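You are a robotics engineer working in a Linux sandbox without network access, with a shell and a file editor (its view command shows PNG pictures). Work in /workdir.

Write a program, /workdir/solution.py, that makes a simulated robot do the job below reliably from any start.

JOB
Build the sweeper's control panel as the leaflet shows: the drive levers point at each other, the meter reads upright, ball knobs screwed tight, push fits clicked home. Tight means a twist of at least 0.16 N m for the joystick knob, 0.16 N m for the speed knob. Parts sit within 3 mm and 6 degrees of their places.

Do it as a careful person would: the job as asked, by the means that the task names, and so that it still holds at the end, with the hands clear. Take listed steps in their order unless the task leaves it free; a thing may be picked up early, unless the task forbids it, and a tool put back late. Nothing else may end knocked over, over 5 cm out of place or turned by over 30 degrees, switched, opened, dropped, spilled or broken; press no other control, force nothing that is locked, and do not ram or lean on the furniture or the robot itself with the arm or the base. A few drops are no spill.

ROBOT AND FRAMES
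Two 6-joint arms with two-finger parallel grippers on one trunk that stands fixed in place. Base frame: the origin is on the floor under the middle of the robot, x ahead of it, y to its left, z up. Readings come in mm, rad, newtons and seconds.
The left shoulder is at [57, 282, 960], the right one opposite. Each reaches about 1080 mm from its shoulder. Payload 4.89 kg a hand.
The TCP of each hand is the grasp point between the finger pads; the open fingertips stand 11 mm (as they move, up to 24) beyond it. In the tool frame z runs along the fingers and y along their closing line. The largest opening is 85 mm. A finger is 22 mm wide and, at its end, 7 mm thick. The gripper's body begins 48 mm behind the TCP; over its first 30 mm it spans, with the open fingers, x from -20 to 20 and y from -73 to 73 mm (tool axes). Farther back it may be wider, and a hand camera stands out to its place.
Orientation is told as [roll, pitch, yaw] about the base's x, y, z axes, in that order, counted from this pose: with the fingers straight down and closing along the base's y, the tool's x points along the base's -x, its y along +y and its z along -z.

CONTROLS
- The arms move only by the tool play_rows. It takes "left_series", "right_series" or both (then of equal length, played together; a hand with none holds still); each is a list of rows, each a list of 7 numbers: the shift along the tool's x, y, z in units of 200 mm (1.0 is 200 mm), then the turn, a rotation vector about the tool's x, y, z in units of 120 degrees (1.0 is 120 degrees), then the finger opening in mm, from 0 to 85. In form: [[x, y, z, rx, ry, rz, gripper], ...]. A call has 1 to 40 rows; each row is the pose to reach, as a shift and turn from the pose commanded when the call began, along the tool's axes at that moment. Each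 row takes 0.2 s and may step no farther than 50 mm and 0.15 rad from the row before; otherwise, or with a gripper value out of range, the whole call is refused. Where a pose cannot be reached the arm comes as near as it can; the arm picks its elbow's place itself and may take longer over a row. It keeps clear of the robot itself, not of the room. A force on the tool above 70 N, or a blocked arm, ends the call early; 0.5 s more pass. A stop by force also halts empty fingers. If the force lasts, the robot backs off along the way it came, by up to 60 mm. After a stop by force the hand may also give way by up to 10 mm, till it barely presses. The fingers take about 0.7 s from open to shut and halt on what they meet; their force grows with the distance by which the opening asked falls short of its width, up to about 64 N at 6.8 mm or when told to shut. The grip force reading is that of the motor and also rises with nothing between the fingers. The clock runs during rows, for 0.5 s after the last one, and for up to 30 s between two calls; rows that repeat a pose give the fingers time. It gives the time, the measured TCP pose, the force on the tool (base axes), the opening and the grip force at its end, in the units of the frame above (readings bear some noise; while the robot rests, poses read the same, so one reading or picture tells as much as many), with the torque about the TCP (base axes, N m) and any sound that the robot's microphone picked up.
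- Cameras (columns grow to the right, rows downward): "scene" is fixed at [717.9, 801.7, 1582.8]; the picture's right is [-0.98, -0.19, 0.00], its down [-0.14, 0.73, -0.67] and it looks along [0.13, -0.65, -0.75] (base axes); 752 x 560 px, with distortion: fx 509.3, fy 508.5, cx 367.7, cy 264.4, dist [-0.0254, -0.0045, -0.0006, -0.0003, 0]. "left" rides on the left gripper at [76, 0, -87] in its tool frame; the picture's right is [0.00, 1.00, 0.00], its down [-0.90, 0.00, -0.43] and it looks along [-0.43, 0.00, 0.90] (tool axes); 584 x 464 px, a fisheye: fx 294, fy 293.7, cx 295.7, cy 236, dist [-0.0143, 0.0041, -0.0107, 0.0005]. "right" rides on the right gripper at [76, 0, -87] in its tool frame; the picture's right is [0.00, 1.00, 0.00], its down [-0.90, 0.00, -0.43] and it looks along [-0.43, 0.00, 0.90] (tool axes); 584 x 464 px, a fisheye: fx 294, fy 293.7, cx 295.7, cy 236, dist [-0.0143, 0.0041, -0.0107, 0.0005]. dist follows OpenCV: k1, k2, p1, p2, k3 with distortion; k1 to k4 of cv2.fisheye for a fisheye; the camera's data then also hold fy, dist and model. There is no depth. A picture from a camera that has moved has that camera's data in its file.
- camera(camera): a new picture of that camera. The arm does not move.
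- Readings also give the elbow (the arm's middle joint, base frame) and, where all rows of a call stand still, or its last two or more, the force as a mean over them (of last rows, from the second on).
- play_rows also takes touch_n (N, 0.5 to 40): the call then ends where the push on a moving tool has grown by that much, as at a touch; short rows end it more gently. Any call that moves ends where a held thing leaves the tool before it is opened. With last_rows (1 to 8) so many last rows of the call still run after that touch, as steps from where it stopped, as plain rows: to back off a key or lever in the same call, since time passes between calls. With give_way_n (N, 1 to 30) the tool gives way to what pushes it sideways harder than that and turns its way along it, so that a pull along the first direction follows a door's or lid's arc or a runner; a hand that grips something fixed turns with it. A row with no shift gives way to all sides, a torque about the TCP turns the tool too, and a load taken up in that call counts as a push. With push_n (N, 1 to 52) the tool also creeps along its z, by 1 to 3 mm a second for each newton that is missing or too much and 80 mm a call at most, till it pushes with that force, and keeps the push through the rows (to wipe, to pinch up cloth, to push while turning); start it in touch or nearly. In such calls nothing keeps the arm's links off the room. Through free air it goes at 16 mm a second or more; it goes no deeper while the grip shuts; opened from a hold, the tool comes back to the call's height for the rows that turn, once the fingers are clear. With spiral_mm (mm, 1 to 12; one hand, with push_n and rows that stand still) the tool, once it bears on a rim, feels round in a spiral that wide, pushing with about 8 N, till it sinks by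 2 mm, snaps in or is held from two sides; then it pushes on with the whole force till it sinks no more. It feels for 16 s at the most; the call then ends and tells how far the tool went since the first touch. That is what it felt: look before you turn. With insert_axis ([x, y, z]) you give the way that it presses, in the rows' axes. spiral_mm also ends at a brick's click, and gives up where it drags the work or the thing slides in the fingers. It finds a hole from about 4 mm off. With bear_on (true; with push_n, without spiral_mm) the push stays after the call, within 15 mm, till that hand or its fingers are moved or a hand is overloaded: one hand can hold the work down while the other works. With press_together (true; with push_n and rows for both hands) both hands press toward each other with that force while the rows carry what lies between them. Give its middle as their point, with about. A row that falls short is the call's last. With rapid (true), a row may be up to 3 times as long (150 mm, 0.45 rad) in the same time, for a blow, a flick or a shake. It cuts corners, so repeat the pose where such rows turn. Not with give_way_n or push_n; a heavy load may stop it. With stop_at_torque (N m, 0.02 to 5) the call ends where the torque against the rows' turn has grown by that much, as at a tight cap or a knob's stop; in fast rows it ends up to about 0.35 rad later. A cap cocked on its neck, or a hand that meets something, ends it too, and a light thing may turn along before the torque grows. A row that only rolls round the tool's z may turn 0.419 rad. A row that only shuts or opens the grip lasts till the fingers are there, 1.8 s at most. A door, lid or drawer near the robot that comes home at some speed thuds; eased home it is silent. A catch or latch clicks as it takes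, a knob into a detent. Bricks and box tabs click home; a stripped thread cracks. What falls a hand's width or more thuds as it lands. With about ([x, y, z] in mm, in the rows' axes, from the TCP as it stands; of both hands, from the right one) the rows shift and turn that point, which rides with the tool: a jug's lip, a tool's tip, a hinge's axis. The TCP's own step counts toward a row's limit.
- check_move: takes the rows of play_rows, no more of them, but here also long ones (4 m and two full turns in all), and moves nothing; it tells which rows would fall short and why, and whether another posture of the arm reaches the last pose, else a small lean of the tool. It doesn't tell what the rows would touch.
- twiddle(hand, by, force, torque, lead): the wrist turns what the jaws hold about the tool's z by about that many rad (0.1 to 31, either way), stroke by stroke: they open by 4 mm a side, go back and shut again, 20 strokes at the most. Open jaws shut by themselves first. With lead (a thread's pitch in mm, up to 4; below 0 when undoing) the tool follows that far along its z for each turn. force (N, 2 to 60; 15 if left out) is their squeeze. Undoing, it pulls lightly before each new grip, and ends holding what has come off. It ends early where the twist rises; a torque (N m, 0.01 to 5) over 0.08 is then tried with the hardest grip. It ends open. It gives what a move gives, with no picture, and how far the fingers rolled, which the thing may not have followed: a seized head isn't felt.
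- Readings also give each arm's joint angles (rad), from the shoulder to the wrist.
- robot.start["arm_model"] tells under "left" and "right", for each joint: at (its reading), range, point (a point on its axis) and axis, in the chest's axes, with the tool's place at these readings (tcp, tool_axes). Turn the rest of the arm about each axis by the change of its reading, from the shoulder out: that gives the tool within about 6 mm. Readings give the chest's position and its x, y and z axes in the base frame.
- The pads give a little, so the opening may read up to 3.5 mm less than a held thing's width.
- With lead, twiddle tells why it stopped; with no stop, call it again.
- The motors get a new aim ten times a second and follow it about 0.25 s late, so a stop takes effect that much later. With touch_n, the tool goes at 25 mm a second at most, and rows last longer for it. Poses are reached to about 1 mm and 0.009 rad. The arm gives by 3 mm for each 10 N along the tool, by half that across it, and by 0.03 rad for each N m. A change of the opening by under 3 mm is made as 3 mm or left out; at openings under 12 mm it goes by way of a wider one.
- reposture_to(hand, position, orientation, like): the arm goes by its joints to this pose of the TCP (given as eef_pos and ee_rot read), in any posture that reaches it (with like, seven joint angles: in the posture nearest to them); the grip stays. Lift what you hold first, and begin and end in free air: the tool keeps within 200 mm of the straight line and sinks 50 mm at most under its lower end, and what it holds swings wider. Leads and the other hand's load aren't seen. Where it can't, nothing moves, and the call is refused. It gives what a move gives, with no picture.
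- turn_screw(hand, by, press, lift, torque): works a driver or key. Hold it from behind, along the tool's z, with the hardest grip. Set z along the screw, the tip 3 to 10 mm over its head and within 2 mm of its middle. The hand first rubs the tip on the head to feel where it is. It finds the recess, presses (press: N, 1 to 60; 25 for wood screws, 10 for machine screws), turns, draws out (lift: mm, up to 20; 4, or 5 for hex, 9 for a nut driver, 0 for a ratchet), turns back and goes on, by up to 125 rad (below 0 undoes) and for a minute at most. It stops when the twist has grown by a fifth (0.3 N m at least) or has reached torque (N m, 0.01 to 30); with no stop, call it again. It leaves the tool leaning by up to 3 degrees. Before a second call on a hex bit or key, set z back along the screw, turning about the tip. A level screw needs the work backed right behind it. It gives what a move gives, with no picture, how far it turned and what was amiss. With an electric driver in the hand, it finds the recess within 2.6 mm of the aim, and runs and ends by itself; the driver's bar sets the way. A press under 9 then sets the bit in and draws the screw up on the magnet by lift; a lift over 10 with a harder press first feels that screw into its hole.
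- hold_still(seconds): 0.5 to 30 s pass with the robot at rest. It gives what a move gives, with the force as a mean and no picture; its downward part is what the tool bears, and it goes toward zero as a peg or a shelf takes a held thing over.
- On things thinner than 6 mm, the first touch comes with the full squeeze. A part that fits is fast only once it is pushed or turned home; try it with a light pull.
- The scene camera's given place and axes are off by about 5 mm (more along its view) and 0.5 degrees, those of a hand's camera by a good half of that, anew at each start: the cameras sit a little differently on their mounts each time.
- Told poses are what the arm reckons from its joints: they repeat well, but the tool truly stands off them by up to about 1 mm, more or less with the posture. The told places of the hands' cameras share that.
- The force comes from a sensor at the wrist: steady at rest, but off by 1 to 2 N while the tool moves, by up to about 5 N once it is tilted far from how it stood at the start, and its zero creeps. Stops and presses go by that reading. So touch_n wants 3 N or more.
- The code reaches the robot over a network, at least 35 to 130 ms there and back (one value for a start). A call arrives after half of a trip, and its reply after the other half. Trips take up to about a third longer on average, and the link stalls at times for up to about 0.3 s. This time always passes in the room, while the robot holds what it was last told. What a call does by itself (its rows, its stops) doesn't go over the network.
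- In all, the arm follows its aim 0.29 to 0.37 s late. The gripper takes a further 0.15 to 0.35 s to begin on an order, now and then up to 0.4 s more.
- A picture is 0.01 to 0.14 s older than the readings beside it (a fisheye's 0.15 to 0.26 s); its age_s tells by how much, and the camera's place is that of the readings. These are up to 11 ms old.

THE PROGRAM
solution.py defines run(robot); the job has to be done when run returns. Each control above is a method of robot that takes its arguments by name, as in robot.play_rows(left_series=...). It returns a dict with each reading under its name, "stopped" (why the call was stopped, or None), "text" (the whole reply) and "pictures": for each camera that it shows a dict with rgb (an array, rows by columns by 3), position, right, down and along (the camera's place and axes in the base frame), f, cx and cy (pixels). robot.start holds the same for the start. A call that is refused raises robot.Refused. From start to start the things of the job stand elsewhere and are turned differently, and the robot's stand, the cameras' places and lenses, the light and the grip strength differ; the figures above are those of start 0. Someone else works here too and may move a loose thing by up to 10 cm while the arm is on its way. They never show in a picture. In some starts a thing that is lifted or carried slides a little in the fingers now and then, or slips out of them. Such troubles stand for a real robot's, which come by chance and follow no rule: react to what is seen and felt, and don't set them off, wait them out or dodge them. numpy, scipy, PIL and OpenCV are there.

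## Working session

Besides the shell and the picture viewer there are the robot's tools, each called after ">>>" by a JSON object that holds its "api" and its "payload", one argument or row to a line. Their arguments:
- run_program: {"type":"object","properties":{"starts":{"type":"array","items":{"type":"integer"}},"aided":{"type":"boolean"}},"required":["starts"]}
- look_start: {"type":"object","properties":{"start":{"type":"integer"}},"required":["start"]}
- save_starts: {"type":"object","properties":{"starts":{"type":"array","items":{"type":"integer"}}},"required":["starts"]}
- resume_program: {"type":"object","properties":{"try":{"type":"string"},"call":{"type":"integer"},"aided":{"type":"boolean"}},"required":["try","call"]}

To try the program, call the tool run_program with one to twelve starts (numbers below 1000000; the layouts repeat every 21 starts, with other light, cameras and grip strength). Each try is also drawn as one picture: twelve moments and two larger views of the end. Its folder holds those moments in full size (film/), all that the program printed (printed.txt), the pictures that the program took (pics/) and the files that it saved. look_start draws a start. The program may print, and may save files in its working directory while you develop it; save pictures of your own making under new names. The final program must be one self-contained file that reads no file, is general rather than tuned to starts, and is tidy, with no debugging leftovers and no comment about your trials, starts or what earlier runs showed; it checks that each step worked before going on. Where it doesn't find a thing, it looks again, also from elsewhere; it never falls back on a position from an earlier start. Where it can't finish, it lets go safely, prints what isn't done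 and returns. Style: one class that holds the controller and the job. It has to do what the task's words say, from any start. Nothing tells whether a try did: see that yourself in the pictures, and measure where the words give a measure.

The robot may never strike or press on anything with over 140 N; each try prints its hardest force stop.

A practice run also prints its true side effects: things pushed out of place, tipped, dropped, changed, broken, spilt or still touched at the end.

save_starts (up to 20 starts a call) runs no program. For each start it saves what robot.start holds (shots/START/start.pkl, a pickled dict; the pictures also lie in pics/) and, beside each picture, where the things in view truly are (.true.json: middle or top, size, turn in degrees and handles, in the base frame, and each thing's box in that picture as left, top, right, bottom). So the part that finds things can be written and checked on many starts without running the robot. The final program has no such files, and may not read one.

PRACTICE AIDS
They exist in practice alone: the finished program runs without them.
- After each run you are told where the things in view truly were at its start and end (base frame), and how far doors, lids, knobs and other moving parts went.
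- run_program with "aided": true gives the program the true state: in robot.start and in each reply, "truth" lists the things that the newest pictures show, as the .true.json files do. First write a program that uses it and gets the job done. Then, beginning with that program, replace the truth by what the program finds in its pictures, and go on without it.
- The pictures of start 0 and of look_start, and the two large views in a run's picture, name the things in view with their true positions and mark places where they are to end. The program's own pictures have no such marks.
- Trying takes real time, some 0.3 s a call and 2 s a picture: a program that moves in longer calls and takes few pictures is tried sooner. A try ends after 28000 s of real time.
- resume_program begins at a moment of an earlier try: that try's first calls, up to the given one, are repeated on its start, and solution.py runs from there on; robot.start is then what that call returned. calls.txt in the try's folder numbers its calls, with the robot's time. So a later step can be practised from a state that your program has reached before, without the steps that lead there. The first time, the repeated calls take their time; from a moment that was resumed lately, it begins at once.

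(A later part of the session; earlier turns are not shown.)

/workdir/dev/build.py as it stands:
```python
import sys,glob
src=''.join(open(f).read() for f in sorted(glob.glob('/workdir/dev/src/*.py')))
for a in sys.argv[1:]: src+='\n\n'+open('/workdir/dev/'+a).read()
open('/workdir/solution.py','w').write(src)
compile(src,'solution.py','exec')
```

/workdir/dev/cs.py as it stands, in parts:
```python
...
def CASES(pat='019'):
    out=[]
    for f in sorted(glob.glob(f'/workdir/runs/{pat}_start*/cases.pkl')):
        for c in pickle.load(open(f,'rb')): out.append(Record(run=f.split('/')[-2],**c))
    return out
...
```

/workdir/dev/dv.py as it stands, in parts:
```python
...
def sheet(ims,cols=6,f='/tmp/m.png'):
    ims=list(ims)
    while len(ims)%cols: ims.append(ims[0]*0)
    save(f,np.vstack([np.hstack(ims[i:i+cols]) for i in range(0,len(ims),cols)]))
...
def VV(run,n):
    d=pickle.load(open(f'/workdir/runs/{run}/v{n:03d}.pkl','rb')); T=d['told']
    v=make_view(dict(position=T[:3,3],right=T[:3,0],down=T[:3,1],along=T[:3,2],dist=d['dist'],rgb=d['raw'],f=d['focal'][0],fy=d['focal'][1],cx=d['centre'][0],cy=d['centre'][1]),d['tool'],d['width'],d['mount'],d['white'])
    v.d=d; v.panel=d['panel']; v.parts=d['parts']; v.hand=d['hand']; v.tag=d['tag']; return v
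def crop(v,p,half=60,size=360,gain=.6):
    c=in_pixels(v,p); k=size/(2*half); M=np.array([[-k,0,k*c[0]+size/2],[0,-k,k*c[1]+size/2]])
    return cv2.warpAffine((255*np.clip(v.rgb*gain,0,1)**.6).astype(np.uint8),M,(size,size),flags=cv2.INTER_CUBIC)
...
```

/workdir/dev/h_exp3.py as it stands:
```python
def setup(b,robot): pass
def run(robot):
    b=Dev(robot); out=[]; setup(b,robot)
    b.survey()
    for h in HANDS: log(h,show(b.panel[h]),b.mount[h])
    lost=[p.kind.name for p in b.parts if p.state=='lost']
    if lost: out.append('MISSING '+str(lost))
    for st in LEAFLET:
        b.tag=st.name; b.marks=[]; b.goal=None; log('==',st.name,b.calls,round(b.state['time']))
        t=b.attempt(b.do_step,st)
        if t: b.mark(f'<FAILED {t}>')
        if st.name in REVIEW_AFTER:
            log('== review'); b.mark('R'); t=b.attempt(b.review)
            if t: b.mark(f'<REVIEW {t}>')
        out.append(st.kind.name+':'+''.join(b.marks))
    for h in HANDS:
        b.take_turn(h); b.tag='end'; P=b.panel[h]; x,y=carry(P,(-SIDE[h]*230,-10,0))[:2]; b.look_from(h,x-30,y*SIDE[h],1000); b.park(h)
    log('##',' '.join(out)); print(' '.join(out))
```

```bash
cd /workdir/dev; export OMP_NUM_THREADS=1 OPENBLAS_NUM_THREADS=1; python build.py h_dev.py h_exp3.py; (time python mock.py 0 1 2 3 4 5) 2>&1 | tail -20; cat t38.py; cat dv.py
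```

```text
light:!p0 meter:!p0 horn:!p0 lock:!p0 outlet:p0T!p0 key:!p0 cover:!p0 boot: seal: seal:! speed: joystick: brake:!p0 broom:!p0R lever:side!p0 lever:side!p0 rest:side!p0 bar:sidep0T!p0 bar:sidep0T!p0R
0 sim 688 cpu 53
light:!p0 meter:!p0 horn:!p0 lock:!p0 outlet:p0T!p0 key:!p0 cover:!p0 boot: seal: seal: speed: joystick: brake:!p0 broom:!p0R lever:side!p0 lever:side!p0 rest:side!p0 bar:sidep0T!p0 bar:sidep0T!p0R
1 sim 688 cpu 46
light:!p0 meter:!p0 horn:!p0 lock:!p0 outlet:p0T!p0 key:!p0 cover:!p0 boot: seal: seal:! speed: joystick: brake:!p0 broom:!p0R lever:side!p0 lever:side!p0 rest:side!p0 bar:sidep0T!p0 bar:sidep0T!p0R
2 sim 676 cpu 58
light:!p0 meter:!p0 horn:!p0 lock:!p0 outlet:p0T!p0 key:!p0 cover:!p0 boot: seal: seal: speed: joystick: brake:!p0 broom:!p0R lever:side!p0 lever:side!p0 rest:side!p0 bar:sidep0T!p0 bar:sidep0T!p0R
3 sim 684 cpu 47
light:!p0 meter:!p0 horn:!p0 lock:!p0 outlet:p0T!p0 key:!p0 cover:!p0 boot: seal: seal: speed: joystick: brake:!p0 broom:!p0R lever:side!p0 lever:side!p0 rest:side!p0 bar:sidep0T!p0 bar:sidep0T!p0R
4 sim 686 cpu 45
light:!p0 meter:!p0 horn:!p0 lock:!p0 outlet:p0T!p0 key:!p0 cover:!p0 boot: seal: seal: speed: joystick: brake:!p0 broom:!p0R lever:side!p0 lever:side!p0 rest:side!p0 bar:sidep0T!p0 bar:sidep0T!p0R
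5 sim 686 cpu 46

real	4m56.775s
user	4m51.202s
sys	0m3.135s
from t33 import *
def chain_of(b,part,st):
    o=''
    for k in range(4):
        t=time.time()
        try: p=b.plan_for(part,st)
        except Trouble as e: return o+f' NONE {time.time()-t:.0f}s'
        A,B=part.pose@p.hold.pose,p.place.pose@p.hold.pose; std=any(p.hold is h for h in part.kind.holds)
        kind='goal' if p.place.final else 'lay' if tilt_of(p.place.pose)>5 else 'slot' if p.place.depth else 'stand'
        o+=f' {kind}{"" if std else "*"}({p.hand[0]} {180-tilt_of(A):.0f}>{180-tilt_of(B):.0f} c{p.cost:.0f})'+(f'{time.time()-t:.0f}s' if time.time()-t>10 else '')
        if p.place.final: return o
        part.pose=p.place.pose
    return o+' LOOP'
def plan(i):
    c,vs,b,part,st=setup(i)
    if i not in DONE: return f'{i} -'
    b.parts=[q for q in b.parts if q is part or not any(q.pose is DONE.get(j) for j in range(len(C)))]
    part.pose=DONE[i]; part.state='ready'
    if c.name=='seal' and tilt_of(part.pose)>120: part.pose=part.pose@frame(UP*10.5,FINGERS_DOWN)
    return f'{i} {c.name} t{tilt_of(part.pose):.0f}'+chain_of(b,part,st)
if __name__=='__main__':
    ids=list(map(int,sys.argv[1:])) or range(len(C)); cv2.setNumThreads(1)
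    with mp.Pool(2) as P: print(' | '.join(P.map(plan,ids,1)))
import sys,pickle,glob,time; sys.path.insert(0,'/workdir')
exec(''.join(open(f).read() for f in sorted(glob.glob('/workdir/dev/src/*.py'))))
from geo0 import save,load,loadpng,rays
np.set_printoptions(precision=2,suppress=True,linewidth=200)
BA=np.array([[-0.24,0.14,1.26,-0.16,0.06,-0.46],[-0.9,-0.19,1.73,0.35,-0.01,-0.34]])
_st=pickle.load(open('/workdir/shots/0/start.pkl','rb'))
def told(p): return frame(p['position'],np.column_stack([p['right'],p['down'],p['along']]))
MOUNT=inverse(PanelBuilder(Record(start=_st)).tool('left'))@told(_st['pictures']['left'])
def V0(n,run='005_start0',w=85):
    f=glob.glob(f'/workdir/runs/{run}/{n:03d}_*.pkl')[0]; p=load(f); r='right' in f
    return make_view(p,told(p)@inverse(MOUNT),w,BA[int(r)],np.array([150,145,143.]) if r else np.array([125,120,118.]))
def draw(view,body,T,size=300,blind=None,half=None,reach=2):
    c=in_pixels(view,carry(T,body.middle)); px=in_pixels(view,carry(T,body.points))
    h=half or max(np.abs(px-c).max()*1.15,15); k=size/(2*h)
    M=np.array([[-k,0,k*c[0]+size/2],[0,-k,k*c[1]+size/2]])
    im=cv2.warpAffine((255*np.clip(view.rgb*.6,0,1)**.6).astype(np.uint8),M,(size,size),flags=cv2.INTER_CUBIC)
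    e=outline(view,body,T,view.blind if blind is None else blind)
    if len(e.points):
        t,n,ok=find_edges(view,e,T,reach)
        for q,o in zip(in_pixels(view,carry(T,e.points)),ok): cv2.circle(im,tuple(np.round((M@[*q,1])*4).astype(int)),4,(0,255,0) if o else (255,0,255),-1,shift=2)
    return im
def sheet(ims,cols=6,f='/tmp/m.png'):
    ims=list(ims)
    while len(ims)%cols: ims.append(ims[0]*0)
    save(f,np.vstack([np.hstack(ims[i:i+cols]) for i in range(0,len(ims),cols)]))
def show(T): return np.r_[T[:3,3],np.degrees(yaw_of(T)),tilt_of(T)].round(2)
def label(im,t): cv2.putText(im,t,(3,15),0,.5,(255,255,0),1); return im

def sidev(v,T,x0,x1,z0,z1,k=4,step=10,gain=1.0):
    u,z=np.meshgrid(np.arange(x0,x1,1/k),np.arange(z1,z0,-1/k))
    im=(255*np.clip(sample(v.rgb,in_pixels(v,carry(T,np.stack([u,0*u,z],-1))))*gain,0,1)**.5).astype(np.uint8)
    im=np.ascontiguousarray(im)
    for a in range(int(np.ceil(x0/step))*step,int(x1),step):
        for b in range(int(np.ceil(z0/step))*step,int(z1),step):
            cv2.drawMarker(im,(int((a-x0)*k),int((z1-b)*k)),(255,0,0) if a%50==0 and b%50==0 else (0,255,255),0,5 if a%50==0 and b%50==0 else 2)
    return im

_D={}
def D8(n):
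    if n not in _D:
        d=pickle.load(open(f'/workdir/runs/008_start{n}/data.pkl','rb')); c=pickle.load(open('/workdir/dev/cal008.pkl','rb'))[n]
        vs=[make_view(v['pic'],v['tool'],85,c[v['hand']][0],c[v['hand']][1]) for v in d['views']]
        tr={}
        for v in d['views']:
            for t in v['truth']: tr[(t['name'],round(t['centre'][0]/8),round(t['centre'][1]/8))]=t
        T=[]
        for t in tr.values():
            if not any(o['name']==t['name'] and np.hypot(*np.subtract(o['centre'],t['centre'])[:2])<10 for o in T): T.append(t)
        _D[n]=Record(views=vs,truth=T,panel={h:c[h][2] for h in HANDS},start=d['start'])
    return _D[n]
NAMES={'light switch':'light','battery meter':'meter','horn button':'horn','key switch':'lock','power outlet':'outlet','ignition key':'key','outlet cover':'cover','joystick boot':'boot','lever seal':'seal','speed knob':'speed','joystick knob':'joystick','brake handle':'brake','broom knob':'broom','drive lever':'lever','hand rest':'rest','grab bar':'bar'}
def true_pose(t):
    k=NAMES.get(t['name']); T=upright(*t['centre'][:2],t['foot_top_z'][0],np.radians(t['yaw']))
    if k=='lever': T=T@frame((-60,0,0.3),turn([0,np.radians(2),0]))
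    return k,T
def refine_shape(make,p0,obs,iters=5,names=None,sig=3.0):
    """obs: list of [views,T,freedom,blinds]"""
    p=np.array(p0,float)
    for it in range(iters):
        body=make(*p); alts=[make(*(p+d)) for d in np.eye(len(p))*0.3]
        H=np.eye(len(p))/sig**2; g=(p-np.array(p0))/sig**2; sup=[]
        for o in obs:
            vs,T,fr,bl=o
            f=fit_pose(vs,body,T,fr,(4,2) if it else (8,4,2),bl); o[1]=T=f.pose; sup.append(f.support)
            if f.support<0.3: continue
            Js,Jp,E=[],[],[]
            for v,b in zip(vs,bl or [v.blind for v in vs]):
                e=outline(v,body,T,b,1.5)
                if len(e.points)<5: continue
                tg,nm,ok=find_edges(v,e,T,3); at=in_pixels(v,carry(T,e.points))
                err=((at-tg)*nm).sum(1); J=np.zeros((len(at),len(p)))
                for j,a in enumerate(alts):
                    e2=outline(v,a,T,b,0.5)
                    if len(e2.points)==0: continue
                    a2,_,n2=edge_normals(v,e2,T); dd=np.linalg.norm(at[:,None]-a2[None],axis=2)+3*(1-nm@n2.T)+9*(e.colour[:,None]!=e2.colour[None]); i=dd.argmin(1)
                    ok&=dd.min(1)<1.8; J[:,j]=((a2[i]-at)*n2[i]).sum(1)/0.3
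                piv=carry(T,body.middle)
                Q=np.column_stack([((in_pixels(v,carry(nudged(T,c*0.01,piv),e.points))-at)*nm).sum(1)*100 for c in fr.T])
                Js.append(J[ok]);Jp.append(Q[ok]);E.append(err[ok])
            if not Js: continue
            J,Q,E=np.vstack(Js),np.vstack(Jp),np.concatenate(E); w=0.2/(1+(E/1.2)**2)**2
            A=np.linalg.inv(Q.T@(Q*w[:,None])+np.eye(Q.shape[1])); B=J.T@(Q*w[:,None])
            H+=J.T@(J*w[:,None])-B@A@B.T; g+=J.T@(w*E)-B@A@(Q.T@(w*E))
        p=p-np.clip(np.linalg.solve(H,g),-3,3)
    print('  support',np.round(np.percentile(sup,[10,50]),2),len(sup),'p',p.round(1).tolist(),'sd',np.sqrt(np.diag(np.linalg.inv(H))).round(1).tolist(),flush=True)
    return p

def top(v,T,c,z,half=30,k=5,gain=.6,step=10):
    u,w=np.meshgrid(np.arange(-half,half,1/k),np.arange(half,-half,-1/k))
    im=np.ascontiguousarray((255*np.clip(sample(v.rgb,in_pixels(v,carry(T,np.stack([u+c[0],w+c[1],0*u+z],-1))))*gain,0,1)**.8).astype(np.uint8))
    for a in range(-half,half,step):
        for b in range(-half,half,step): cv2.drawMarker(im,(int((a+half)*k),int((half-b)*k)),(255,0,0) if a==b==0 else (0,255,255),0,3)
    return im

def VV(run,n):
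    d=pickle.load(open(f'/workdir/runs/{run}/v{n:03d}.pkl','rb')); T=d['told']
    v=make_view(dict(position=T[:3,3],right=T[:3,0],down=T[:3,1],along=T[:3,2],dist=d['dist'],rgb=d['raw'],f=d['focal'][0],fy=d['focal'][1],cx=d['centre'][0],cy=d['centre'][1]),d['tool'],d['width'],d['mount'],d['white'])
    v.d=d; v.panel=d['panel']; v.parts=d['parts']; v.hand=d['hand']; v.tag=d['tag']; return v
def crop(v,p,half=60,size=360,gain=.6):
    c=in_pixels(v,p); k=size/(2*half); M=np.array([[-k,0,k*c[0]+size/2],[0,-k,k*c[1]+size/2]])
    return cv2.warpAffine((255*np.clip(v.rgb*gain,0,1)**.6).astype(np.uint8),M,(size,size),flags=cv2.INTER_CUBIC)
def FITS(run): return pickle.load(open(f'/workdir/runs/{run}/fits.pkl','rb'))

def rel(A,B):
    D=inverse(A)@B; return np.r_[D[:3,3],np.degrees(rotvec_of(D))].round(1)

ST=_st
def rebuild(run,n):
    """builder in the state of view n"""
    d=pickle.load(open(f'/workdir/runs/{run}/v{n:03d}.pkl','rb')); b=PanelBuilder(Record(start=ST))
    b.panel={h:d['panel'] for h in HANDS}
    b.fixtures={k:((KEY_BLOCK if k=='key' else RACKS[k].body),T) for k,T in d['fixtures'].items()}
    for k,X,s in d['parts']:
        b.parts.append(new_part(KINDS[k],X)); b.parts[-1].state=s if s!='held' else 'lost'
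    b.d=d; return b
```

```bash
cd /workdir; ls runs | tail -30 | tr '\n' ' '; echo; grep -h '##' runs/020*/log.txt runs/021*/log.txt | cut -c1-700; cat dev/lg.sh; cat dev/t33.py; cat dev/cs.py
```

```text
016_start0 016_start42 016_start49 016_start63 017_start50 017_start51 017_start52 017_start53 017_start54 017_start55 017_start56 017_start57 018_start53 019_start37 019_start38 019_start39 019_start40 019_start41 019_start43 019_start44 019_start45 020_start51 020_start53 020_start55 020_start56 021_start21 021_start22 021_start23 021_start24 022_start0 
## light:!p30 meter:!p28 horn:!p30 lock:!p15 outlet:!p25 key:sp!p0 cover:!p27 boot: seal: seal: speed: joystick: brake:!p20 broom:!p19 lever:p14 lever:p16 rest:side!p0 bar:!p24 bar:!p21
## light:!p32 meter:!p35 horn:!p23 lock:!p16 outlet:!p21 key:!p0 cover:!p22 boot: seal: seal: speed: joystick: brake:sp!p32 broom:!p21 lever:p14 lever:p16 rest:!p16 bar:!p15 bar:!p16
## light:!p36 meter:!p27 horn:sp!p22 lock:!p15 outlet:p31T!p35 key:!p0 cover:!p20 boot: seal:sp seal: speed: joystick: brake:THUDDROPseek!p32 broom:!p22 lever:p14 lever:p15 rest:!p19 bar:!p16 bar:!p16
## light:!p42 meter:!p32 horn:!p38 lock:!p15 outlet:p30T!DROPp42 key:!p0 cover:!p27 boot: seal: seal: speed: joystick: brake:!p21 broom:!p21 lever:p20 lever:p16 rest:sidep24T!p30 bar:!p19 bar:side!p18
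## light:!p44 meter:p15T!DROPp16 horn:!p28 lock:forcedTHUDseekseekseekseekseekseekseekseekseek<FAILED no hold suits it as it lies> outlet:THUDDROPseekseekseekseekseekseekseekseekseek<FAILED no hold suits it as it lies> key:p6Tp57seekp6Tp56seekp7Tp57seekp7Tp58seekp8Tp58seekp8Tp56seekp8Tp55seekp6Tp54seekp7Tp58seekp8Tp56<FAILED it is not fast> cover:THUDDROPseekp7TDROPp60seekp10TDROPp58seekp8TDROPp58seekseekseekp8Tp59seekp10TDROPp59seekseek<FAILED the fingers closed to 21 mm on it> boot: seal:sp seal:forcedseekviaspspspspspsp speed:forcedTHUDseek joystick:seekseek brake:sp!p21 broom:!p38R lever:forcedseekseekseeksidep11 lever:seekseekseekseekseekseekseek<FAILED no hold suits it as it lies> rest
## light:forcedseek!p29 meter:!p27 horn:forcedseekviaseekvia!p21 lock:!p14 outlet:!p26 key:sp!p0 cover:!p26 boot:forcedTHUDseek seal:forcedseek seal: speed: joystick: brake:!p18 broom:!p38R lever:p14 lever:p18 rest:forcedTHUDseekviaDROPseekvia!p13 bar:!p14 bar:!p15R
## light:!p36 meter:seekforcedseekvia!p28 horn:!p35 lock:forcedseekviaseekviaseekviaseekvia!p16 outlet:p32T!DROPp30 key:!p0 cover:!p27 boot:forcedTHUDseek seal: seal:forcedseek speed: joystick: brake:!p31 broom:!p38R lever:p14 lever:p18 rest:!p0 bar:forcedseekseekseekviaTHUD!p18 bar:seek70Nseekseekseekseekseekseek<FAILED there is no free way for the left hand>Rseekviaseekviaseekviaseekviaseekviaseekviaseekviaseekviaseekviaseekvia<REVIEW the fingers met something on their way to it>
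#!/bin/bash
# lg.sh run 'step name'
awk -v s="== $2" 'index($0,"== ")==1{p=(index($0,s)==1)} p' /workdir/runs/$1/log.txt | sed -e 's/row [0-9]* (\(left\|right\)): //; s/the \(left\|right\) went/went/' | cut -c1-${3:-170}
from cs import *
from dv import _st
import multiprocessing as mp
def builder(v):
    b=PanelBuilder(Record(start=_st)); b.panel={h:v.panel for h in HANDS}
    b.fixtures={k:(RACKS[k].body if k in RACKS else KEY_BLOCK,T) for k,T in v.d['fixtures'].items() if k in RACKS or k=='key'}
    b.parts=[new_part(KINDS[k],T) for k,T,s in v.parts if s not in('held','dropped','lost')]; return b
def setup(i):
    c=C[i]; vs=[VV(c.run,n) for n in (c.more[:4] or c.views)]; b=builder(vs[0]); part=new_part(KINDS[c.name],c.last); st=[s for s in LEAFLET if s.name==vs[0].tag][0]
    if part.kind.large:
        R=RACKS['right' if c.name=='bar' else 'left']; X=b.fixtures['right' if c.name=='bar' else 'left'][1]
        part.slot=[X@T for n,T in R.members if n==c.name and not any(gap(q.pose,X@T)[0]<15 for q in b.parts)][0]
    for j in range(i):
        if C[j].run==c.run and j in DONE: b.parts.append(new_part(KINDS[C[j].name],DONE[j]))
    b.parts.append(part); part.state='lost'; return c,vs,b,part,st
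def do(i):
    c,vs,b,part,st=setup(i); body=shining(part.kind.body); h=vs[0].hand; t=time.time()
    at=np.array(c.truth['centre'],float) if c.truth and c.more else carry(c.last,body.middle)
    f=b.find_lying(h,vs,part,st,at,160+body.size/2); m=carry(f.pose,body.middle); x=''
    if part.kind.ball: f.pose,x=turned_to_hole(vs,part.kind,carry(f.pose,UP*part.kind.level)); x=f' h{x:.2f}'
    txt=f'{i} {c.name} e{np.linalg.norm(m-c.truth["centre"]) if c.truth else -1:.0f} z{m[2]:.0f} t{tilt_of(f.pose):.0f} m{f.merit:.2f}{x} {time.time()-t:.0f}s'
    bl=b.blinds(h,vs,part,f.pose); j=int(np.argmax([len(outline(v,body,f.pose,q).points) for v,q in zip(vs,bl)]))
    return txt,label(draw(vs[j],body,f.pose,120,bl[j]),str(i)),f.pose,f.merit
C=CASES(); DONE=pickle.load(open('done.pkl','rb')) if glob.glob('done.pkl') else {}
if __name__=='__main__':
    ids=list(map(int,sys.argv[1:])) or range(len(C)); cv2.setNumThreads(1)
    with mp.Pool(2) as P: R=P.map(do,ids,1)
    for i,r in zip(ids,R):
        DONE.pop(i,0)
        if r[3]>0.25: DONE[i]=r[2]
    pickle.dump(DONE,open('done.pkl','wb'))
    print(' | '.join(r[0] for r in R)); sheet([r[1] for r in R],10)
from dv import *
def CASES(pat='019'):
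    out=[]
    for f in sorted(glob.glob(f'/workdir/runs/{pat}_start*/cases.pkl')):
        for c in pickle.load(open(f,'rb')): out.append(Record(run=f.split('/')[-2],**c))
    return out
if __name__=='__main__':
    ims=[]
    for i,c in enumerate(CASES()):
        if c.name in('speed','joystick'):
            v=VV(c.run,c.views[1]); g=flat_grid(775,c.last[:2,3]-240,c.last[:2,3]+240,2.)[::-1,::-1]
            px=in_pixels(v,g); ims.append(label(np.ascontiguousarray((255*np.clip(sample(v.rgb,px)*.6,0,1)**.7).astype(np.uint8)[:240,:240]),f'{i} {c.name} z{c.last[2,3]:.0f}'))
    sheet(ims,6)
    print([(i,c.name) for i,c in enumerate(CASES())])
```

```bash
cd /workdir/dev/src; cat 40_pictures.py
```

```text
# ---------------------------------------------------------------- pictures

def in_pixels(view, points):
    """Projects points of the base frame through the fisheye lens."""
    c = (np.asarray(points, float) - view.pose[:3, 3]) @ view.pose[:3, :3]
    radial = np.hypot(c[..., 0], c[..., 1]) + 1e-9
    angle = np.minimum(np.arctan2(radial, c[..., 2]), 1.35)
    a2, k = angle * angle, view.dist
    scale = angle * (1 + a2 * (k[0] + a2 * (k[1] + a2 * (k[2] + a2 * k[3])))) / radial
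    return c[..., :2] * scale[..., None] * view.focal + view.centre


def sample(image, pixels):
    """The image's values at these pixels, in their arrangement."""
    flat = np.asarray(pixels, np.float32).reshape(-1, 2)
    grid = np.resize(flat, (len(flat) // 512 + 1, 512, 2))
    values = cv2.remap(image, grid, None, cv2.INTER_LINEAR).reshape(-1, *image.shape[2:])
    return values[:len(flat)].reshape(*np.shape(pixels)[:-1], *image.shape[2:])


def draw_hull(mask, view, points, value=1):
    """Marks where a convex body lies in a picture."""
    corners = points[cv2.convexHull(in_pixels(view, points).astype(np.float32), returnPoints=False).ravel()]
    between = corners[:, None] + (np.roll(corners, -1, 0) - corners)[:, None] * np.linspace(0, 0.8, 5)[:, None]
    cv2.fillPoly(mask, [np.round(in_pixels(view, between).reshape(-1, 2) * 8).astype(np.int32)], value, shift=3)


def hidden_by(view, things, counts=lambda piece, T: True):
    """The picture's blind places: its rim, the gripper and what counts of these (shape, pose) pairs."""
    mask = np.zeros(view.blind.shape, np.uint8)
    for body, T in things:
        for piece in body.solids:
            points = carry(T, piece.points)
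            if unit(points.mean(0) - view.pose[:3, 3]) @ view.pose[:3, 2] > 0.3 and counts(piece, T):
                draw_hull(mask, view, points)
    return np.maximum(view.blind, cv2.dilate(mask, np.ones((5, 5), np.uint8)))


def shown(blind, pixels):
    return sample(1.0 - blind.astype(np.float32), pixels) > 0.99


def tints(rgb):
    """Log brightness, red over green and green over blue of white-balanced colours."""
    total = rgb.sum(-1)
    return np.stack([np.log(total / 3 + 0.03), (rgb[..., 0] - rgb[..., 1]) / (total + 0.2),
                     (rgb[..., 1] - rgb[..., 2]) / (total + 0.2)], -1)


def make_view(picture, tool, opening, mount, white):
    """A picture with its camera's corrected pose, its blind places and its balanced colours."""
    told = frame(picture["position"], np.column_stack([picture["right"], picture["down"], picture["along"]]))
    view = Record(told=told, pose=told @ mount_error(mount), tool=tool, dist=picture["dist"], raw=picture["rgb"],
                  focal=np.array([picture["f"], picture["fy"]]), centre=np.array([picture["cx"], picture["cy"]]))
    rows, columns = np.indices(view.raw.shape[:2])
    blind = (np.hypot(columns - view.centre[0], rows - view.centre[1]) > 0.985 * view.focal[0]).astype(np.uint8)
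    blind[:3], blind[-3:], blind[:, :3], blind[:, -3:] = 1, 1, 1, 1
    for hull in gripper_hulls(opening):
        draw_hull(blind, view, carry(tool, hull))
    view.blind = cv2.dilate(blind, np.ones((7, 7), np.uint8))
    balance(view, white)
    return view


def mount_error(mount):
    return frame(mount[:3], turn(mount[3:] / 200))


def balance(view, white):
    view.rgb = (view.raw / white).astype(np.float32)
    view.tint = tints(cv2.GaussianBlur(view.rgb, (0, 0), 0.9))
    view.likeness = {}


def unlikeness(tint, colour):
    """How far tints lie outside a colour's range, in units of its slack."""
    low, high, slack = COLOURS[colour]
    return np.linalg.norm((tint - np.clip(tint, low, high)) / slack, axis=-1)


def likeness(view, colour):
    if colour not in view.likeness:
        view.likeness[colour] = (1 / (1 + unlikeness(view.tint, colour) ** 2)).astype(np.float32)
    return view.likeness[colour]


def in_sight(view, body, T, blind, points):
    """Which points of a shape no other thing hides."""
    keep = shown(blind, in_pixels(view, carry(T, points))) & (points[:, 2] > body.floor)
    for box, X in body.boxes:
        eye = carry(inverse(X), view.pose[:3, 3])
        rays = carry(inverse(X) @ T, points) - eye
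        keep &= first_hit(box, eye, unit(rays))[1] > np.linalg.norm(rays, axis=1) - 1
    return keep


def outline(view, body, T, blind, spacing=3.0):
    """Points on the edges of a shape that the camera sees between two colours, in the shape's frame."""
    eye = carry(inverse(T), view.pose[:3, 3])
    facing = body.planes[:, :3] @ eye + body.planes[:, 3] > 0
    edges = np.flatnonzero(facing[body.sides[:, 0]] != facing[body.sides[:, 1]])
    start, run = body.ends[edges, 0], body.ends[edges, 1] - body.ends[edges, 0]
    pixel = np.linalg.norm(start + run / 2 - eye, axis=1) / view.focal[0]
    sight = unit(start + run / 2 - eye)
    length = np.cumsum(np.linalg.norm(np.cross(run, sight), axis=1) / pixel)
    marks = np.arange(spacing / 2, length[-1] if len(edges) else 0, spacing)
    index = np.searchsorted(length, marks)
    before = np.r_[0, length][index]
    points = start[index] + run[index] * ((marks - before) / (length[index] - before))[:, None]
    keep = in_sight(view, body, T, blind, points) if len(points) else []
    points, index = points[keep], index[keep]
    sides = body.sides[edges[index]]
    out = unit(np.cross(run[index], points - eye))
    out *= np.sign((out * (body.planes[sides[:, 0], :3] + body.planes[sides[:, 1], :3])).sum(1))[:, None]
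    nudge, depth = out * pixel[index, None], np.linalg.norm(points - eye, axis=1)
    colour = body.colours[body.owner[edges[index]]]
    inner, inner_depth = first_hit(body, eye, unit(points - 0.8 * nudge - eye))
    outer, outer_depth = first_hit(body, eye, unit(points + 1.5 * nudge - eye))
    keep = ((body.colours[inner] == colour) & (body.colours[outer] != colour) & (outer_depth > depth - 3)
            & ~np.isin(colour, UNSEEN))
    return Record(points=points[keep], along=unit(run[index][keep]), out=out[keep], colour=colour[keep])


def edge_normals(view, edge, T):
    at = in_pixels(view, carry(T, edge.points))
    along = unit(in_pixels(view, carry(T, edge.points + 0.3 * edge.along)) - at)
    normal = along[:, ::-1] * [1, -1]
    normal *= np.sign((normal * (in_pixels(view, carry(T, edge.points + 0.3 * edge.out)) - at)).sum(1))[:, None]
    return at, along, normal


def find_edges(view, edge, T, reach):
    """Looks across each outline point for the edge where its colour ends; gives pixels, normals and which were found."""
    at, along, normal = edge_normals(view, edge, T)
    steps = np.arange(-reach - 2.5, reach + 2.6, 0.5)
    across = at[:, None] + steps[:, None] * normal[:, None]
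    profile = sum(sample(view.rgb, across + k * along[:, None]) for k in (-1.2, 0, 1.2)) / 3
    smooth = gaussian_filter1d(profile, 1.5, axis=1)
    strength = np.linalg.norm(gaussian_filter1d(profile, 1.5, axis=1, order=1), axis=2)
    tint, away = tints(smooth), np.zeros(strength.shape)
    for colour in set(edge.colour):
        away[edge.colour == colour] = unlikeness(tint[edge.colour == colour], colour)
    inside, outside = away[:, :-8], away[:, 8:]
    before, here, after = strength[:, 3:-5], strength[:, 4:-4], strength[:, 5:-3]
    steps = steps[4:-4]
    merit = (np.minimum(here / smooth.mean(2)[:, 4:-4].clip(0.15), 0.25) * np.clip(outside - inside + 0.15, 0, 1)
             / (1 + 0.25 * inside ** 2) / (1 + (steps / (reach + 1)) ** 2) * (here >= before) * (here > after))
    pick = np.arange(len(at)), merit.argmax(1)
    curve = np.minimum(before[pick] - 2 * here[pick] + after[pick], -1e-9)
    offset = steps[pick[1]] + np.clip(0.25 * (before[pick] - after[pick]) / curve, -0.5, 0.5)
    return at + offset[:, None] * normal, normal, merit[pick] > 0.006


def nudged(T, change, pivot):
    """A pose after a shift (mm) and a turn (degrees) about a pivot, both along the base's axes."""
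    R = turn(np.radians(change[3:]))
    return frame(pivot + change[:3] + R @ (T[:3, 3] - pivot), R @ T[:3, :3])


def fit_edges(views, body, place, count, reaches, blinds, spacing):
    """Finds the values for which a shape's outline lies on the pictures' edges.

    place(values) gives the shape's pose and sets the views' poses; each value's standard deviation is 1. The
    result tells the pose, how many outline points are in view and what share of them lie on an edge.
    """
    values = np.zeros(count)
    result = Record(pose=place(values), values=values, seen=0, support=0.0, spread=np.eye(count))
    for reach in reaches:
        edges = [outline(view, body, result.pose, blind, spacing) for view, blind in zip(views, blinds)]
        found = [(view, edge.points, *find_edges(view, edge, result.pose, reach))
                 for view, edge in zip(views, edges) if len(edge.points)]
        if not found:
            break

        def misfit(trial):
            T = place(trial)
            return np.concatenate([((in_pixels(view, carry(T, points[ok])) - target[ok]) * normal[ok]).sum(1)
                                   for view, points, target, normal, ok in found])

        error = misfit(values)
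        slope = np.column_stack([(misfit(values + d) - error) * 100 for d in np.eye(count) / 100])
        for width in (reach, reach / 2, reach / 3, 0.7):
            weight = 0.4 / (1 + (error / width) ** 2) ** 2
            spread = np.linalg.inv(slope.T @ (slope * weight[:, None]) + np.eye(count))
            values = values - spread @ (slope.T @ (weight * error) + values)
            error = misfit(values)
        seen = sum(len(edge.points) for edge in edges)
        result = Record(pose=place(values), values=values, seen=seen, spread=spread,
                        support=np.exp(-0.5 * (error / 0.9) ** 2).sum() / seen)
    return result


def fit_pose(views, body, T, freedom, reaches=(6, 3, 2), blinds=None, pivot=None, spacing=3.0):
    """Moves a shape from T onto its edges; the columns of freedom are the likely changes (see nudged)."""
    pivot = carry(T, body.middle) if pivot is None else pivot
    return fit_edges(views, body, lambda values: nudged(T, freedom @ values, pivot), freedom.shape[1], reaches,
                     blinds or [view.blind for view in views], spacing)


def fit_mount(views, T):
    """Finds the panel's pose, and with it how the camera truly sits on the hand."""
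    def place(values):
        for view in views:
            view.pose = view.told @ mount_error(2 * values[3:])
        return nudged(T, freedoms(10, 10, yaw=3) @ values[:3], T[:3, 3])

    blinds = [hidden_by(view, [(PANEL_STEMS, T)]) for view in views]
    fit = fit_edges(views, PANEL_TOP, place, 9, (10, 6, 3, 2), blinds, 5.0)
    return fit, 2 * fit.values[3:]


def freedoms(x=0, y=0, z=0, tip=0, yaw=0):
    spread = np.diag([x, y, z, tip, tip, yaw]).astype(float)
    return spread[:, spread.any(0)]




def flat_grid(z, low, high, step):
    """Points of a level plane between two corners; rows run along y."""
    x, y = np.meshgrid(np.arange(low[0], high[0], step), np.arange(low[1], high[1], step), indexing="ij")
    return np.stack([x, y, np.full(x.shape, z)], -1)


def spot_panel(view):
    """The panel's rough pose, from the pattern of its dark holes."""
    step = 2.5
    grid = flat_grid(PANEL_Z, (450, -500), (1200, 500), step)
    pixels = in_pixels(view, grid)
    seen, light = shown(view.blind, pixels).astype(np.float32), sample(view.tint[..., 0], pixels)
    wide, narrow = (cv2.GaussianBlur(light * seen, (0, 0), size / step)
                    / (cv2.GaussianBlur(seen, (0, 0), size / step) + 1e-3) for size in (18, 5))
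    spots, best = np.clip(wide - narrow, -0.3, 0.3) * seen, (-np.inf, None)
    for yaw in np.radians(np.arange(-135, -45, 1.0)):
        holes = carry(upright(0, 0, 0, yaw), [(x, y, 0) for x, y, _ in HOLES])[:, :2] / step
        score = sum(np.roll(spots, -np.round(hole).astype(int), (0, 1)) for hole in holes)
        if score.max() > best[0]:
            best = score.max(), upright(*grid.reshape(-1, 3)[score.argmax()], yaw)
    return best[1]


def panel_colour(view, T):
    """The colour that the grey panel has in a picture."""
    pixels = in_pixels(view, carry(T, flat_grid(0, (-270, -110), (270, 110), 8).reshape(-1, 3)))
    return np.median(sample(view.raw, pixels)[shown(view.blind, pixels)], axis=0)
```

```bash
cd /workdir; dev/lg.sh 021_start21 'right drive' 200 | head -40; echo ....; dev/lg.sh 021_start21 'joystick knob' 200 | head -30; echo ....; dev/lg.sh 021_start24 'key switch' 200 | head -40
```

```text
== right drive lever 1483 4234
 plan left part [873.2 530.9 752.3 -85.3 2 ] tool [874.3 518.6 869.2] z [-0.2 2.9 -9.6] w20 pt(6, 0, 109) -> GOAL [843.1 -93.4 759 93.7 0 ] depth 38 cost 48 cpu 1.7
 measure v410 d=[0.6 0.3 0 0.1 -0.5 0.1] n158 s 0.94 a 0.87 
 TROUBLE advance Trouble('it slipped out of the fingers')
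 seek 1495
 lying v[411, 412, 413] at [894.9 122.5 790 ] reach 243: [922.9 81.3 822.4 79.9 123.4] mid [1002.6 136.9 790 ] merit 0.69 s 0.72 n247 cpu 11
 found [922.9 81.3 822.4 79.9 123.4]
 TROUBLE advance Trouble('no hold suits it as it lies')
 seek 1501
 lying v[414, 415, 416] at [1002.6 136.9 790 ] reach 243: [923.7 81.3 822.8 79.6 123.7] mid [1003.4 136.4 789.7] merit 0.69 s 0.71 n317 cpu 12
 found [923.7 81.3 822.8 79.6 123.7]
 TROUBLE advance Trouble('no hold suits it as it lies')
 plan left part [933 535.8 752.3 -85.3 2 ] tool [934.1 523.6 869.2] z [-0.2 2.9 -9.6] w20 pt(6, 0, 109) -> GOAL [843.1 -93.4 759 93.7 0 ] depth 38 cost 44 cpu 1.4
 measure v417 d=[-3.9 -1.4 -0.2 1.1 -1.5 2.5] n170 s 0.26 a 0.82 
 TROUBLE advance Trouble('it is not where it was')
 seek 1511
 lying v[418, 419, 420] at [938.2 473.4 790 ] reach 243: [952.4 688.3 853.5 10.3 105.1] mid [1013.5 618.2 810.5] merit 0.25 s 0.28 n215 cpu 11
 lying v[421, 422, 423] at [1013.5 618.2 810.5] reach 98: [933.4 639 753.4 -92.3 2.3] mid [933 576.6 834.6] merit 0.60 s 0.67 n319 cpu 10
 found [933.4 639 753.4 -92.3 2.3]
 plan left part [933.4 639 753.4 -92.3 2.3] tool [935.9 626.9 870.3] z [-0.1 2.9 -9.6] w20 pt(6, 0, 109) -> GOAL [843.1 -93.4 759 93.7 0 ] depth 38 cost 45 cpu 1.3
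 measure v424 d=[-0.8 -0.2 -0 0.2 0 0.1] n156 s 0.94 a 0.94 
 inhand v425 d=[-1.6 -0.2 0.1 0 0.4 -0.9] n38 s 0.62 w 21.1 tilt 15 views 1
 inhand v426 d=[2 -2.6 0.1 -1.2 -0.7 -1.1] n90 s 0.80 w 21.1 tilt 15 views 2 MOVED
 [1537 4431s] play touch=5 [0.2 -0.7 0.4 -0.1 -0.3 0.3] F [-1 -0.7 -4 ] w 21.1 g 50.5 touch
 [1538 4432s] play touch=8 [0.7 -0.6 0.3 0 -0.4 0.3] F [-1.5 -0.4 -1.7] w 21.1 g 51.3 touch
 push (12, 8.0) 11
 after v427 d=[0.4 0.1 -2.1 -0.1 -0.1 -0 ] n136 s 0.91 
....
== joystick knob 1374 3793
 plan right part [874.8 -375.9 750 -90 0 ] tool [874.8 -375.9 779.5] z [0 0 -10] w34 pt(0, 0, 15) -> GOAL [835.4 -194.9 876 -71.9 0 ] depth 12 cost 1 cpu 0.1
 measure v383 d=[-0.4 0.1 0 0 0 0 ] n66 s 0.85 a 0.91 
 [1378 3799s] play touch=8 [876.1 -375.1 803.2] F [-0.6 -1.9 1.8] w 50.9 g 0.2 touch
 TROUBLE advance Trouble('the fingers met something on their way to it')
 seek 1380
 lying v[384, 385, 386] at [874.9 -375.5 766 ] reach 177: [876.3 -378.8 781.3 -4.9 168 ] mid [874.5 -376 765.7] merit 0.79 s 0.69 n138 cpu 9
 lying v[387, 388, 389, 390] at [874.5 -376 765.7] reach 32: [873.9 -379 781 -54.8 168 ] mid [874.9 -375.9 765.4] merit 0.81 s 0.71 n248 cpu 12
 found [874.9 -376 751.4 0 0 ]
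 plan right part [874.9 -376 751.4 0 0 ] tool [874.9 -376 780.9] z [0 0 -10] w34 pt(0, 0, 15) -> GOAL [835.4 -194.9 876 3.1 0 ] depth 12 cost 1 cpu 0.2
 measure v391 d=[-0.9 0.4 0 0 0 0 ] n66 s 0.78 a 0.91 
 [1400 3866s] play touch=8 [874 -375.3 795.7] F [-0.8 -1.4 -0.3] w 50.6 g 0.0 touch
 TROUBLE advance Trouble('the fingers met something on their way to it')
 seek 1402
 lying v[392, 393, 394] at [874 -375.7 767.3] reach 177: [862.4 -375.9 756.5 6 54.5] mid [875.4 -375.9 765.7] merit 0.81 s 0.85 n135 cpu 11
 lying v[395, 396, 397, 398] at [875.4 -375.9 765.7] reach 32: [877.3 -374.2 781 86.2 168.1] mid [874.6 -376 765.4] merit 0.83 s 0.73 n248 cpu 9
 found [874.7 -375.9 751.3 0 0 ]
 plan right part [874.7 -375.9 751.3 0 0 ] tool [874.7 -375.9 780.8] z [0 0 -10] w34 pt(0, 0, 15) -> GOAL [835.4 -194.9 876 3.1 0 ] depth 12 cost 1 cpu 0.1
 measure v399 d=[-0.2 -0.2 0 0 0 0 ] n65 s 0.90 a 0.98 
 inhand v400 d=[-1.2 0.1 0 -0 0 -0 ] n54 s 0.98 w 34.9 tilt 0 views 1
 [1426 3942s] play touch=5 [-1 0.4 8.2 -0.1 0.2 -0.1] F [-4.1 -2.2 -0.5] w 34.9 g 53.8 touch
 [1427 3943s] play touch=8 [-0.6 0.5 11.2 -0.1 0.1 -0.1] F [-0.6 -1.3 -0.9] w 34.9 g 53.7 touch
 [1428 4013s] twid by=31 force=25 torqu=0.26 lead=1.25 [2.4 0.9 10 -0.8 0.1 -160.1] F [-0.9 -1.7 -0.8] w 51.2 g 0.0 fingers rolled: 18.5 | strokes: 7
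 [1429 4083s] twid by=31 force=25 torqu=0.26 lead=1.25 [1.1 0.7 8.4 -0.8 0.4 -160.2] F [-0.8 -1.1 -0.5] w 50.6 g 0.1 fingers rolled: 15.708 | strokes: 6
 [1430 4125s] twid by=31 force=25 torqu=0.26 lead=1.25 [1 1.8 8.6 -0.2 0.7 -97.4] F [-0.9 -0.9 -0.1] w 49.9 g 0.0 fingers rolled: 5.306 | strokes: 4 | stopped: the twist at the wrist rose to the torqu
 after v401 d=[0.1 0.5 0.2 -0 0 0.1] n48 s 0.96 
....
== key switch 136 297
 plan right part [717.1 -459.3 750 -90 0 ] tool [717.1 -459.3 797.3] z [0 0 -10] w31 pt(0, 0, 30) -> GOAL [763.9 52.1 768 -85.4 0 ] depth 22 cost 2 cpu 0.2
 measure v36 d=[0.5 0.4 0 0 0 -23.9] n75 s 0.68 a 0.93 
 plan right part [717.5 -459.8 750 -113.9 0 ] tool [717.5 -459.8 797.3] z [0 0 -10] w31 pt(0, 0, 30) -> GOAL [763.9 52.1 768 -85.4 0 ] depth 22 cost 1 cpu 0.1
 measure v37 d=[-0.6 0.3 0 0 0 -0.1] n76 s 0.72 a 0.94 
 TROUBLE advance Trouble('it slipped out of the fingers')
 seek 148
 lying v[38, 39, 40] at [718.1 -459.1 790 ] reach 176: [714 -417.3 776.1 49.9 122.8] mid [711.4 -430.1 767.7] merit 0.29 s 0.29 n143 cpu 9
 lying v[41, 42, 43, 44] at [711.4 -430.1 767.7] reach 31: [713.5 -448.8 761.5 -30.4 79 ] mid [712.9 -433.6 764.4] merit 0.27 s 0.41 n362 cpu 12
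 found [713.5 -448.8 761.5 -30.4 79 ]
 plan right part [713.5 -448.8 761.5 -30.4 79 ] tool [710.3 -419.6 784.9] z [1.2 -1.7 -9.8] w31 pt(0, 0, 26.5) -> via [680 -400 750 -90 0] depth 0.0 cost 10 cpu 1.5
 measure v45 d=[0.1 -0.2 -0.7 -0.2 0.1 -0 ] n65 s 0.16 a 0.27 
 TROUBLE advance Trouble('it is not where it was')
 seek 168
 lying v[46, 47, 48] at [712.9 -433.6 764.4] reach 176: [713.4 -449.3 763.3 179.4 87.5] mid [713.1 -433.8 764 ] merit 0.26 s 0.42 n183 cpu 10
 lying v[49, 50, 51, 52] at [713.1 -433.8 764 ] reach 31: [713.3 -449.1 761.6 -26.8 79.1] mid [712.9 -433.9 764.5] merit 0.25 s 0.38 n370 cpu 10
 lying v[53, 54, 55] at [710 -520 775] reach 176: [715.7 -451 765.4 -173.5 89.9] mid [714.2 -435.5 765.5] merit 0.47 s 0.41 n150 cpu 12
 lying v[56, 57, 58, 59] at [714.2 -435.5 765.5] reach 31: [713.5 -448.9 761.7 -36.2 79.4] mid [712.9 -433.6 764.5] merit 0.26 s 0.40 n372 cpu 10
 found [713.5 -448.9 761.7 -36.2 79.4]
 plan right part [713.5 -448.9 761.7 -36.2 79.4] tool [713.9 -416.3 785.3] z [-0.7 -3.5 -9.4] w31 pt(0, 0, 26.5) -> via [680 -400 750 -30 0] depth 0.0 cost 12 cpu 1.3
 measure v60 d=[0.3 1 -0.5 0.9 -0.2 0.2] n70 s 0.33 a 0.31 
 TROUBLE advance Trouble('it is not where it was')
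 seek 204
 lying v[61, 62, 63] at [712.9 -433.6 764.5] reach 176: [713.2 -449.4 762.1 175.1 83.5] mid [713.2 -433.9 763.9] merit 0.28 s 0.43 n180 cpu 9
 lying v[64, 65, 66, 67] at [713.2 -433.9 763.9] reach 31: [713.7 -448.7 761.4 -99.9 79 ] mid [713.1 -433.5 764.4] merit 0.30 s 0.44 n374 cpu 9
 found [713.7 -448.7 761.4 -99.9 79 ]
 plan right part [713.7 -448.7 761.4 -99.9 79 ] tool [711.4 -415.8 784.6] z [0.6 -5 -8.6] w31 pt(0, 0, 26.5) -> via [680 -400 750 180 0] depth 0.0 cost 16 cpu 1.7
 measure v68 d=[0.8 1.9 -4.3 -0.5 -0 -0.1] n46 s 0.36 a 0.67 
 TROUBLE advance Trouble('it is not where it was')
 seek 223
 lying v[69, 70, 71] at [713.1 -433.5 764.4] reach 176: [711.1 -435.2 750 -49.5 0.2] mid [711.1 -435.2 765.5] merit 0.29 s 0.31 n225 cpu 8
 lying v[72, 73, 74, 75] at [711.1 -435.2 765.5] reach 31: [713.6 -448.6 761.3 -105.8 79.1] mid [712.9 -433.4 764.3] merit 0.28 s 0.42 n368 cpu 9
 found [713.6 -448.6 761.3 -105.8 79.1]
 plan right part [713.6 -448.6 761.3 -105.8 79.1] tool [710.5 -414.1 781.1] z [1.1 -5 -8.6] w31 pt(0, 0, 26.5) -> via [680 -400 750 -90 0] depth 0.0 cost 16 cpu 1.2
 measure v76 d=[-0 0.1 -0 -0 -0 -0 ] n73 s 0.55 a 0.47 
 inhand v77 d=[-0.2 0.3 -0.9 -0 -0.4 -0 ] n63 s 0.74 w 31.6 tilt 49 views 1
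 [253 660s] play touch=3.5 [0.2 0.6 -0.4 0.3 -0.1 0.2] F [3.2 -0.1 -1.3] w 31.6 g 40.3 touch
 plan right part [680 -400 750 -90 0] tool [680 -400 797.3] z [0 0 -10] w31 pt(0, 0, 30) -> GOAL [763.9 52.1 768 -85.4 0 ] depth 22 cost 2 cpu 0.2
 measure v78 d=[0.5 1 0 0 0 -33.1] n75 s 0.66 a 0.93 
 plan right part [681 -400.5 750 -123.1 0 ] tool [681 -400.5 797.3] z [0 0 -10] w31 pt(0, 0, 30) -> GOAL [763.9 52.1 768 -85.4 0 ] depth 22 cost 0 cpu 0.2
```

```bash
cd /workdir/dev; export OMP_NUM_THREADS=1 OPENBLAS_NUM_THREADS=1; ./lg.sh 021_start21 'key switch' 200 | grep lying | head -8; cat > t42.py <<'E'
from cs import *
C=CASES(); ims=[]
for run,ns,p in (('021_start21',(27,28,29,30),(712,-266,764)),('021_start24',(41,42,43,44),(712.9,-433.6,764.5))):
    ims+=[crop(VV(run,n),np.array(p,float),45,200) for n in ns]
for i in (21,39):
    c=C[i]; print(c.run,c.views,c.more,c.truth and c.truth['centre'])
    ims+=[crop(VV(c.run,n),np.array(c.truth['centre'],float),35,200) for n in (list(c.more)+list(c.views))[:4]]
sheet(ims,4)
E
python t42.py; grep -h 'lying' ../runs/021_start23/log.txt | sed -n 1,14p | cut -c1-190
```

```text
 lying v[24, 25, 26] at [724.6 -169.4 790 ] reach 176: [719.9 -269.9 793.6 108.4 149.7] mid [712.2 -268.3 780.2] merit 0.26 s 0.26 n129 cpu 8
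 lying v[27, 28, 29, 30] at [712.2 -268.3 780.2] reach 31: [715 -282.3 778.8 -100.6 128.1] mid [712 -270.4 769.2] merit 0.22 s 0.23 n244 cpu 9
 lying v[31, 32, 33] at [710 -260 775] reach 176: [707.7 -268.8 781.1 -129.7 179.9] mid [707.7 -268.8 765.5] merit 0.24 s 0.22 n136 cpu 8
 lying v[34, 35, 36, 37] at [707.7 -268.8 765.5] reach 31: [711.7 -268.3 781.1 -0.9 179.9] mid [711.7 -268.3 765.6] merit 0.21 s 0.20 n245 cpu 9
 lying v[38, 39, 40] at [710 0 775] reach 176: [590.8 134.3 781.1 40.5 179.9] mid [590.8 134.2 765.6] merit 0.15 s 0.13 n116 cpu 9
 lying v[41, 42, 43] at [940 -260 775] reach 176: [1099.8 -111.2 802.3 -75.9 94.2] mid [1114.7 -107.2 801.2] merit 0.25 s 0.44 n28 cpu 10
 lying v[44, 45, 46, 47] at [1114.7 -107.2 801.2] reach 31: [1101.2 -82.9 814.7 -60 116.8] mid [1114 -77.5 807.6] merit 0.39 s 0.44 n43 cpu 11
 lying v[48, 49, 50] at [1114 -77.5 790 ] reach 176: [1093.7 72 765.5 146.4 90 ] mid [1102.2 84.9 765.5] merit 0.35 s 0.29 n72 cpu 9
019_start40 [21, 22, 23] [24, 25, 26] [663.0, -332.0, 764.0]
019_start44 [24, 25, 26] [] [721.0, -99.0, 764.0]
 lying v[28, 29, 30] at [681.4 -474.1 790 ] reach 181: [645.3 -528 773.8 -99.3 119.8] mid [627.4 -525.5 763.5] merit 0.59 s 0.70 n130 cpu 8
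 lying v[31, 32, 33, 34] at [627.4 -525.5 763.5] reach 36: [645.2 -527.5 773.9 -96.9 119.5] mid [627.3 -525.4 763.7] merit 0.68 s 0.73 n287 cpu 10
 lying v[37, 38, 39] at [680 -400 753.8] reach 181: [699.8 -401.1 753.9 89 90.1] mid [679 -400.7 753.9] merit 0.65 s 0.66 n167 cpu 8
 lying v[42, 43, 44] at [800 -320 753.8] reach 181: [820.8 -320.5 753.9 89.3 89.9] mid [800.1 -320.3 754 ] merit 0.61 s 0.61 n168 cpu 10
 lying v[47, 48, 49] at [680 -360 753.8] reach 181: [700.7 -360 753.9 89 90.2] mid [679.9 -359.7 753.8] merit 0.62 s 0.62 n166 cpu 9
 lying v[52, 53, 54] at [680 -360 753.8] reach 181: [700.5 -359.5 753.9 89.6 90.1] mid [679.8 -359.4 753.8] merit 0.60 s 0.61 n167 cpu 9
 lying v[55, 56, 57, 58] at [679.8 -359.4 753.8] reach 36: [700.4 -359.8 754.1 89.3 89.9] mid [679.7 -359.5 754.1] merit 0.62 s 0.61 n296 cpu 10
 lying v[61, 62, 63] at [680 -360 753.8] reach 181: [700.9 -360.3 753.9 89.6 90.1] mid [680.1 -360.1 753.9] merit 0.60 s 0.61 n167 cpu 7
 lying v[64, 65, 66, 67] at [680.1 -360.1 753.9] reach 36: [701.1 -360.1 754.1 89.6 89.7] mid [680.3 -360 754.2] merit 0.66 s 0.64 n295 cpu 8
 lying v[73, 74, 75] at [805 -472.9 790 ] reach 187: [804.6 -497.5 787.4 -90 179.8] mid [804.6 -497.4 768.6] merit 1.06 s 0.89 n259 cpu 7
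 lying v[78, 79, 80] at [740 -400 777.1] reach 187: [718.5 -355.4 778.8 -126.1 125.7] mid [705.5 -347.4 767.9] merit 0.45 s 0.39 n251 cpu 9
 lying v[81, 82, 83, 84] at [705.5 -347.4 767.9] reach 42: [715.5 -346 778 -23.9 122.5] mid [710.1 -361 767.9] merit 0.81 s 0.68 n445 cpu 13
 lying v[87, 88, 89] at [740 -360 777] reach 187: [703.8 -404.7 778.1 -173.2 123.5] mid [700.9 -389.3 767.7] merit 0.85 s 0.73 n221 cpu 9
 lying v[92, 93, 94] at [680 -240 776.9] reach 187: [680.9 -239.4 778.8 -105.6 125.5] mid [665.9 -236.5 767.9] merit 1.02 s 0.85 n261 cpu 10
```

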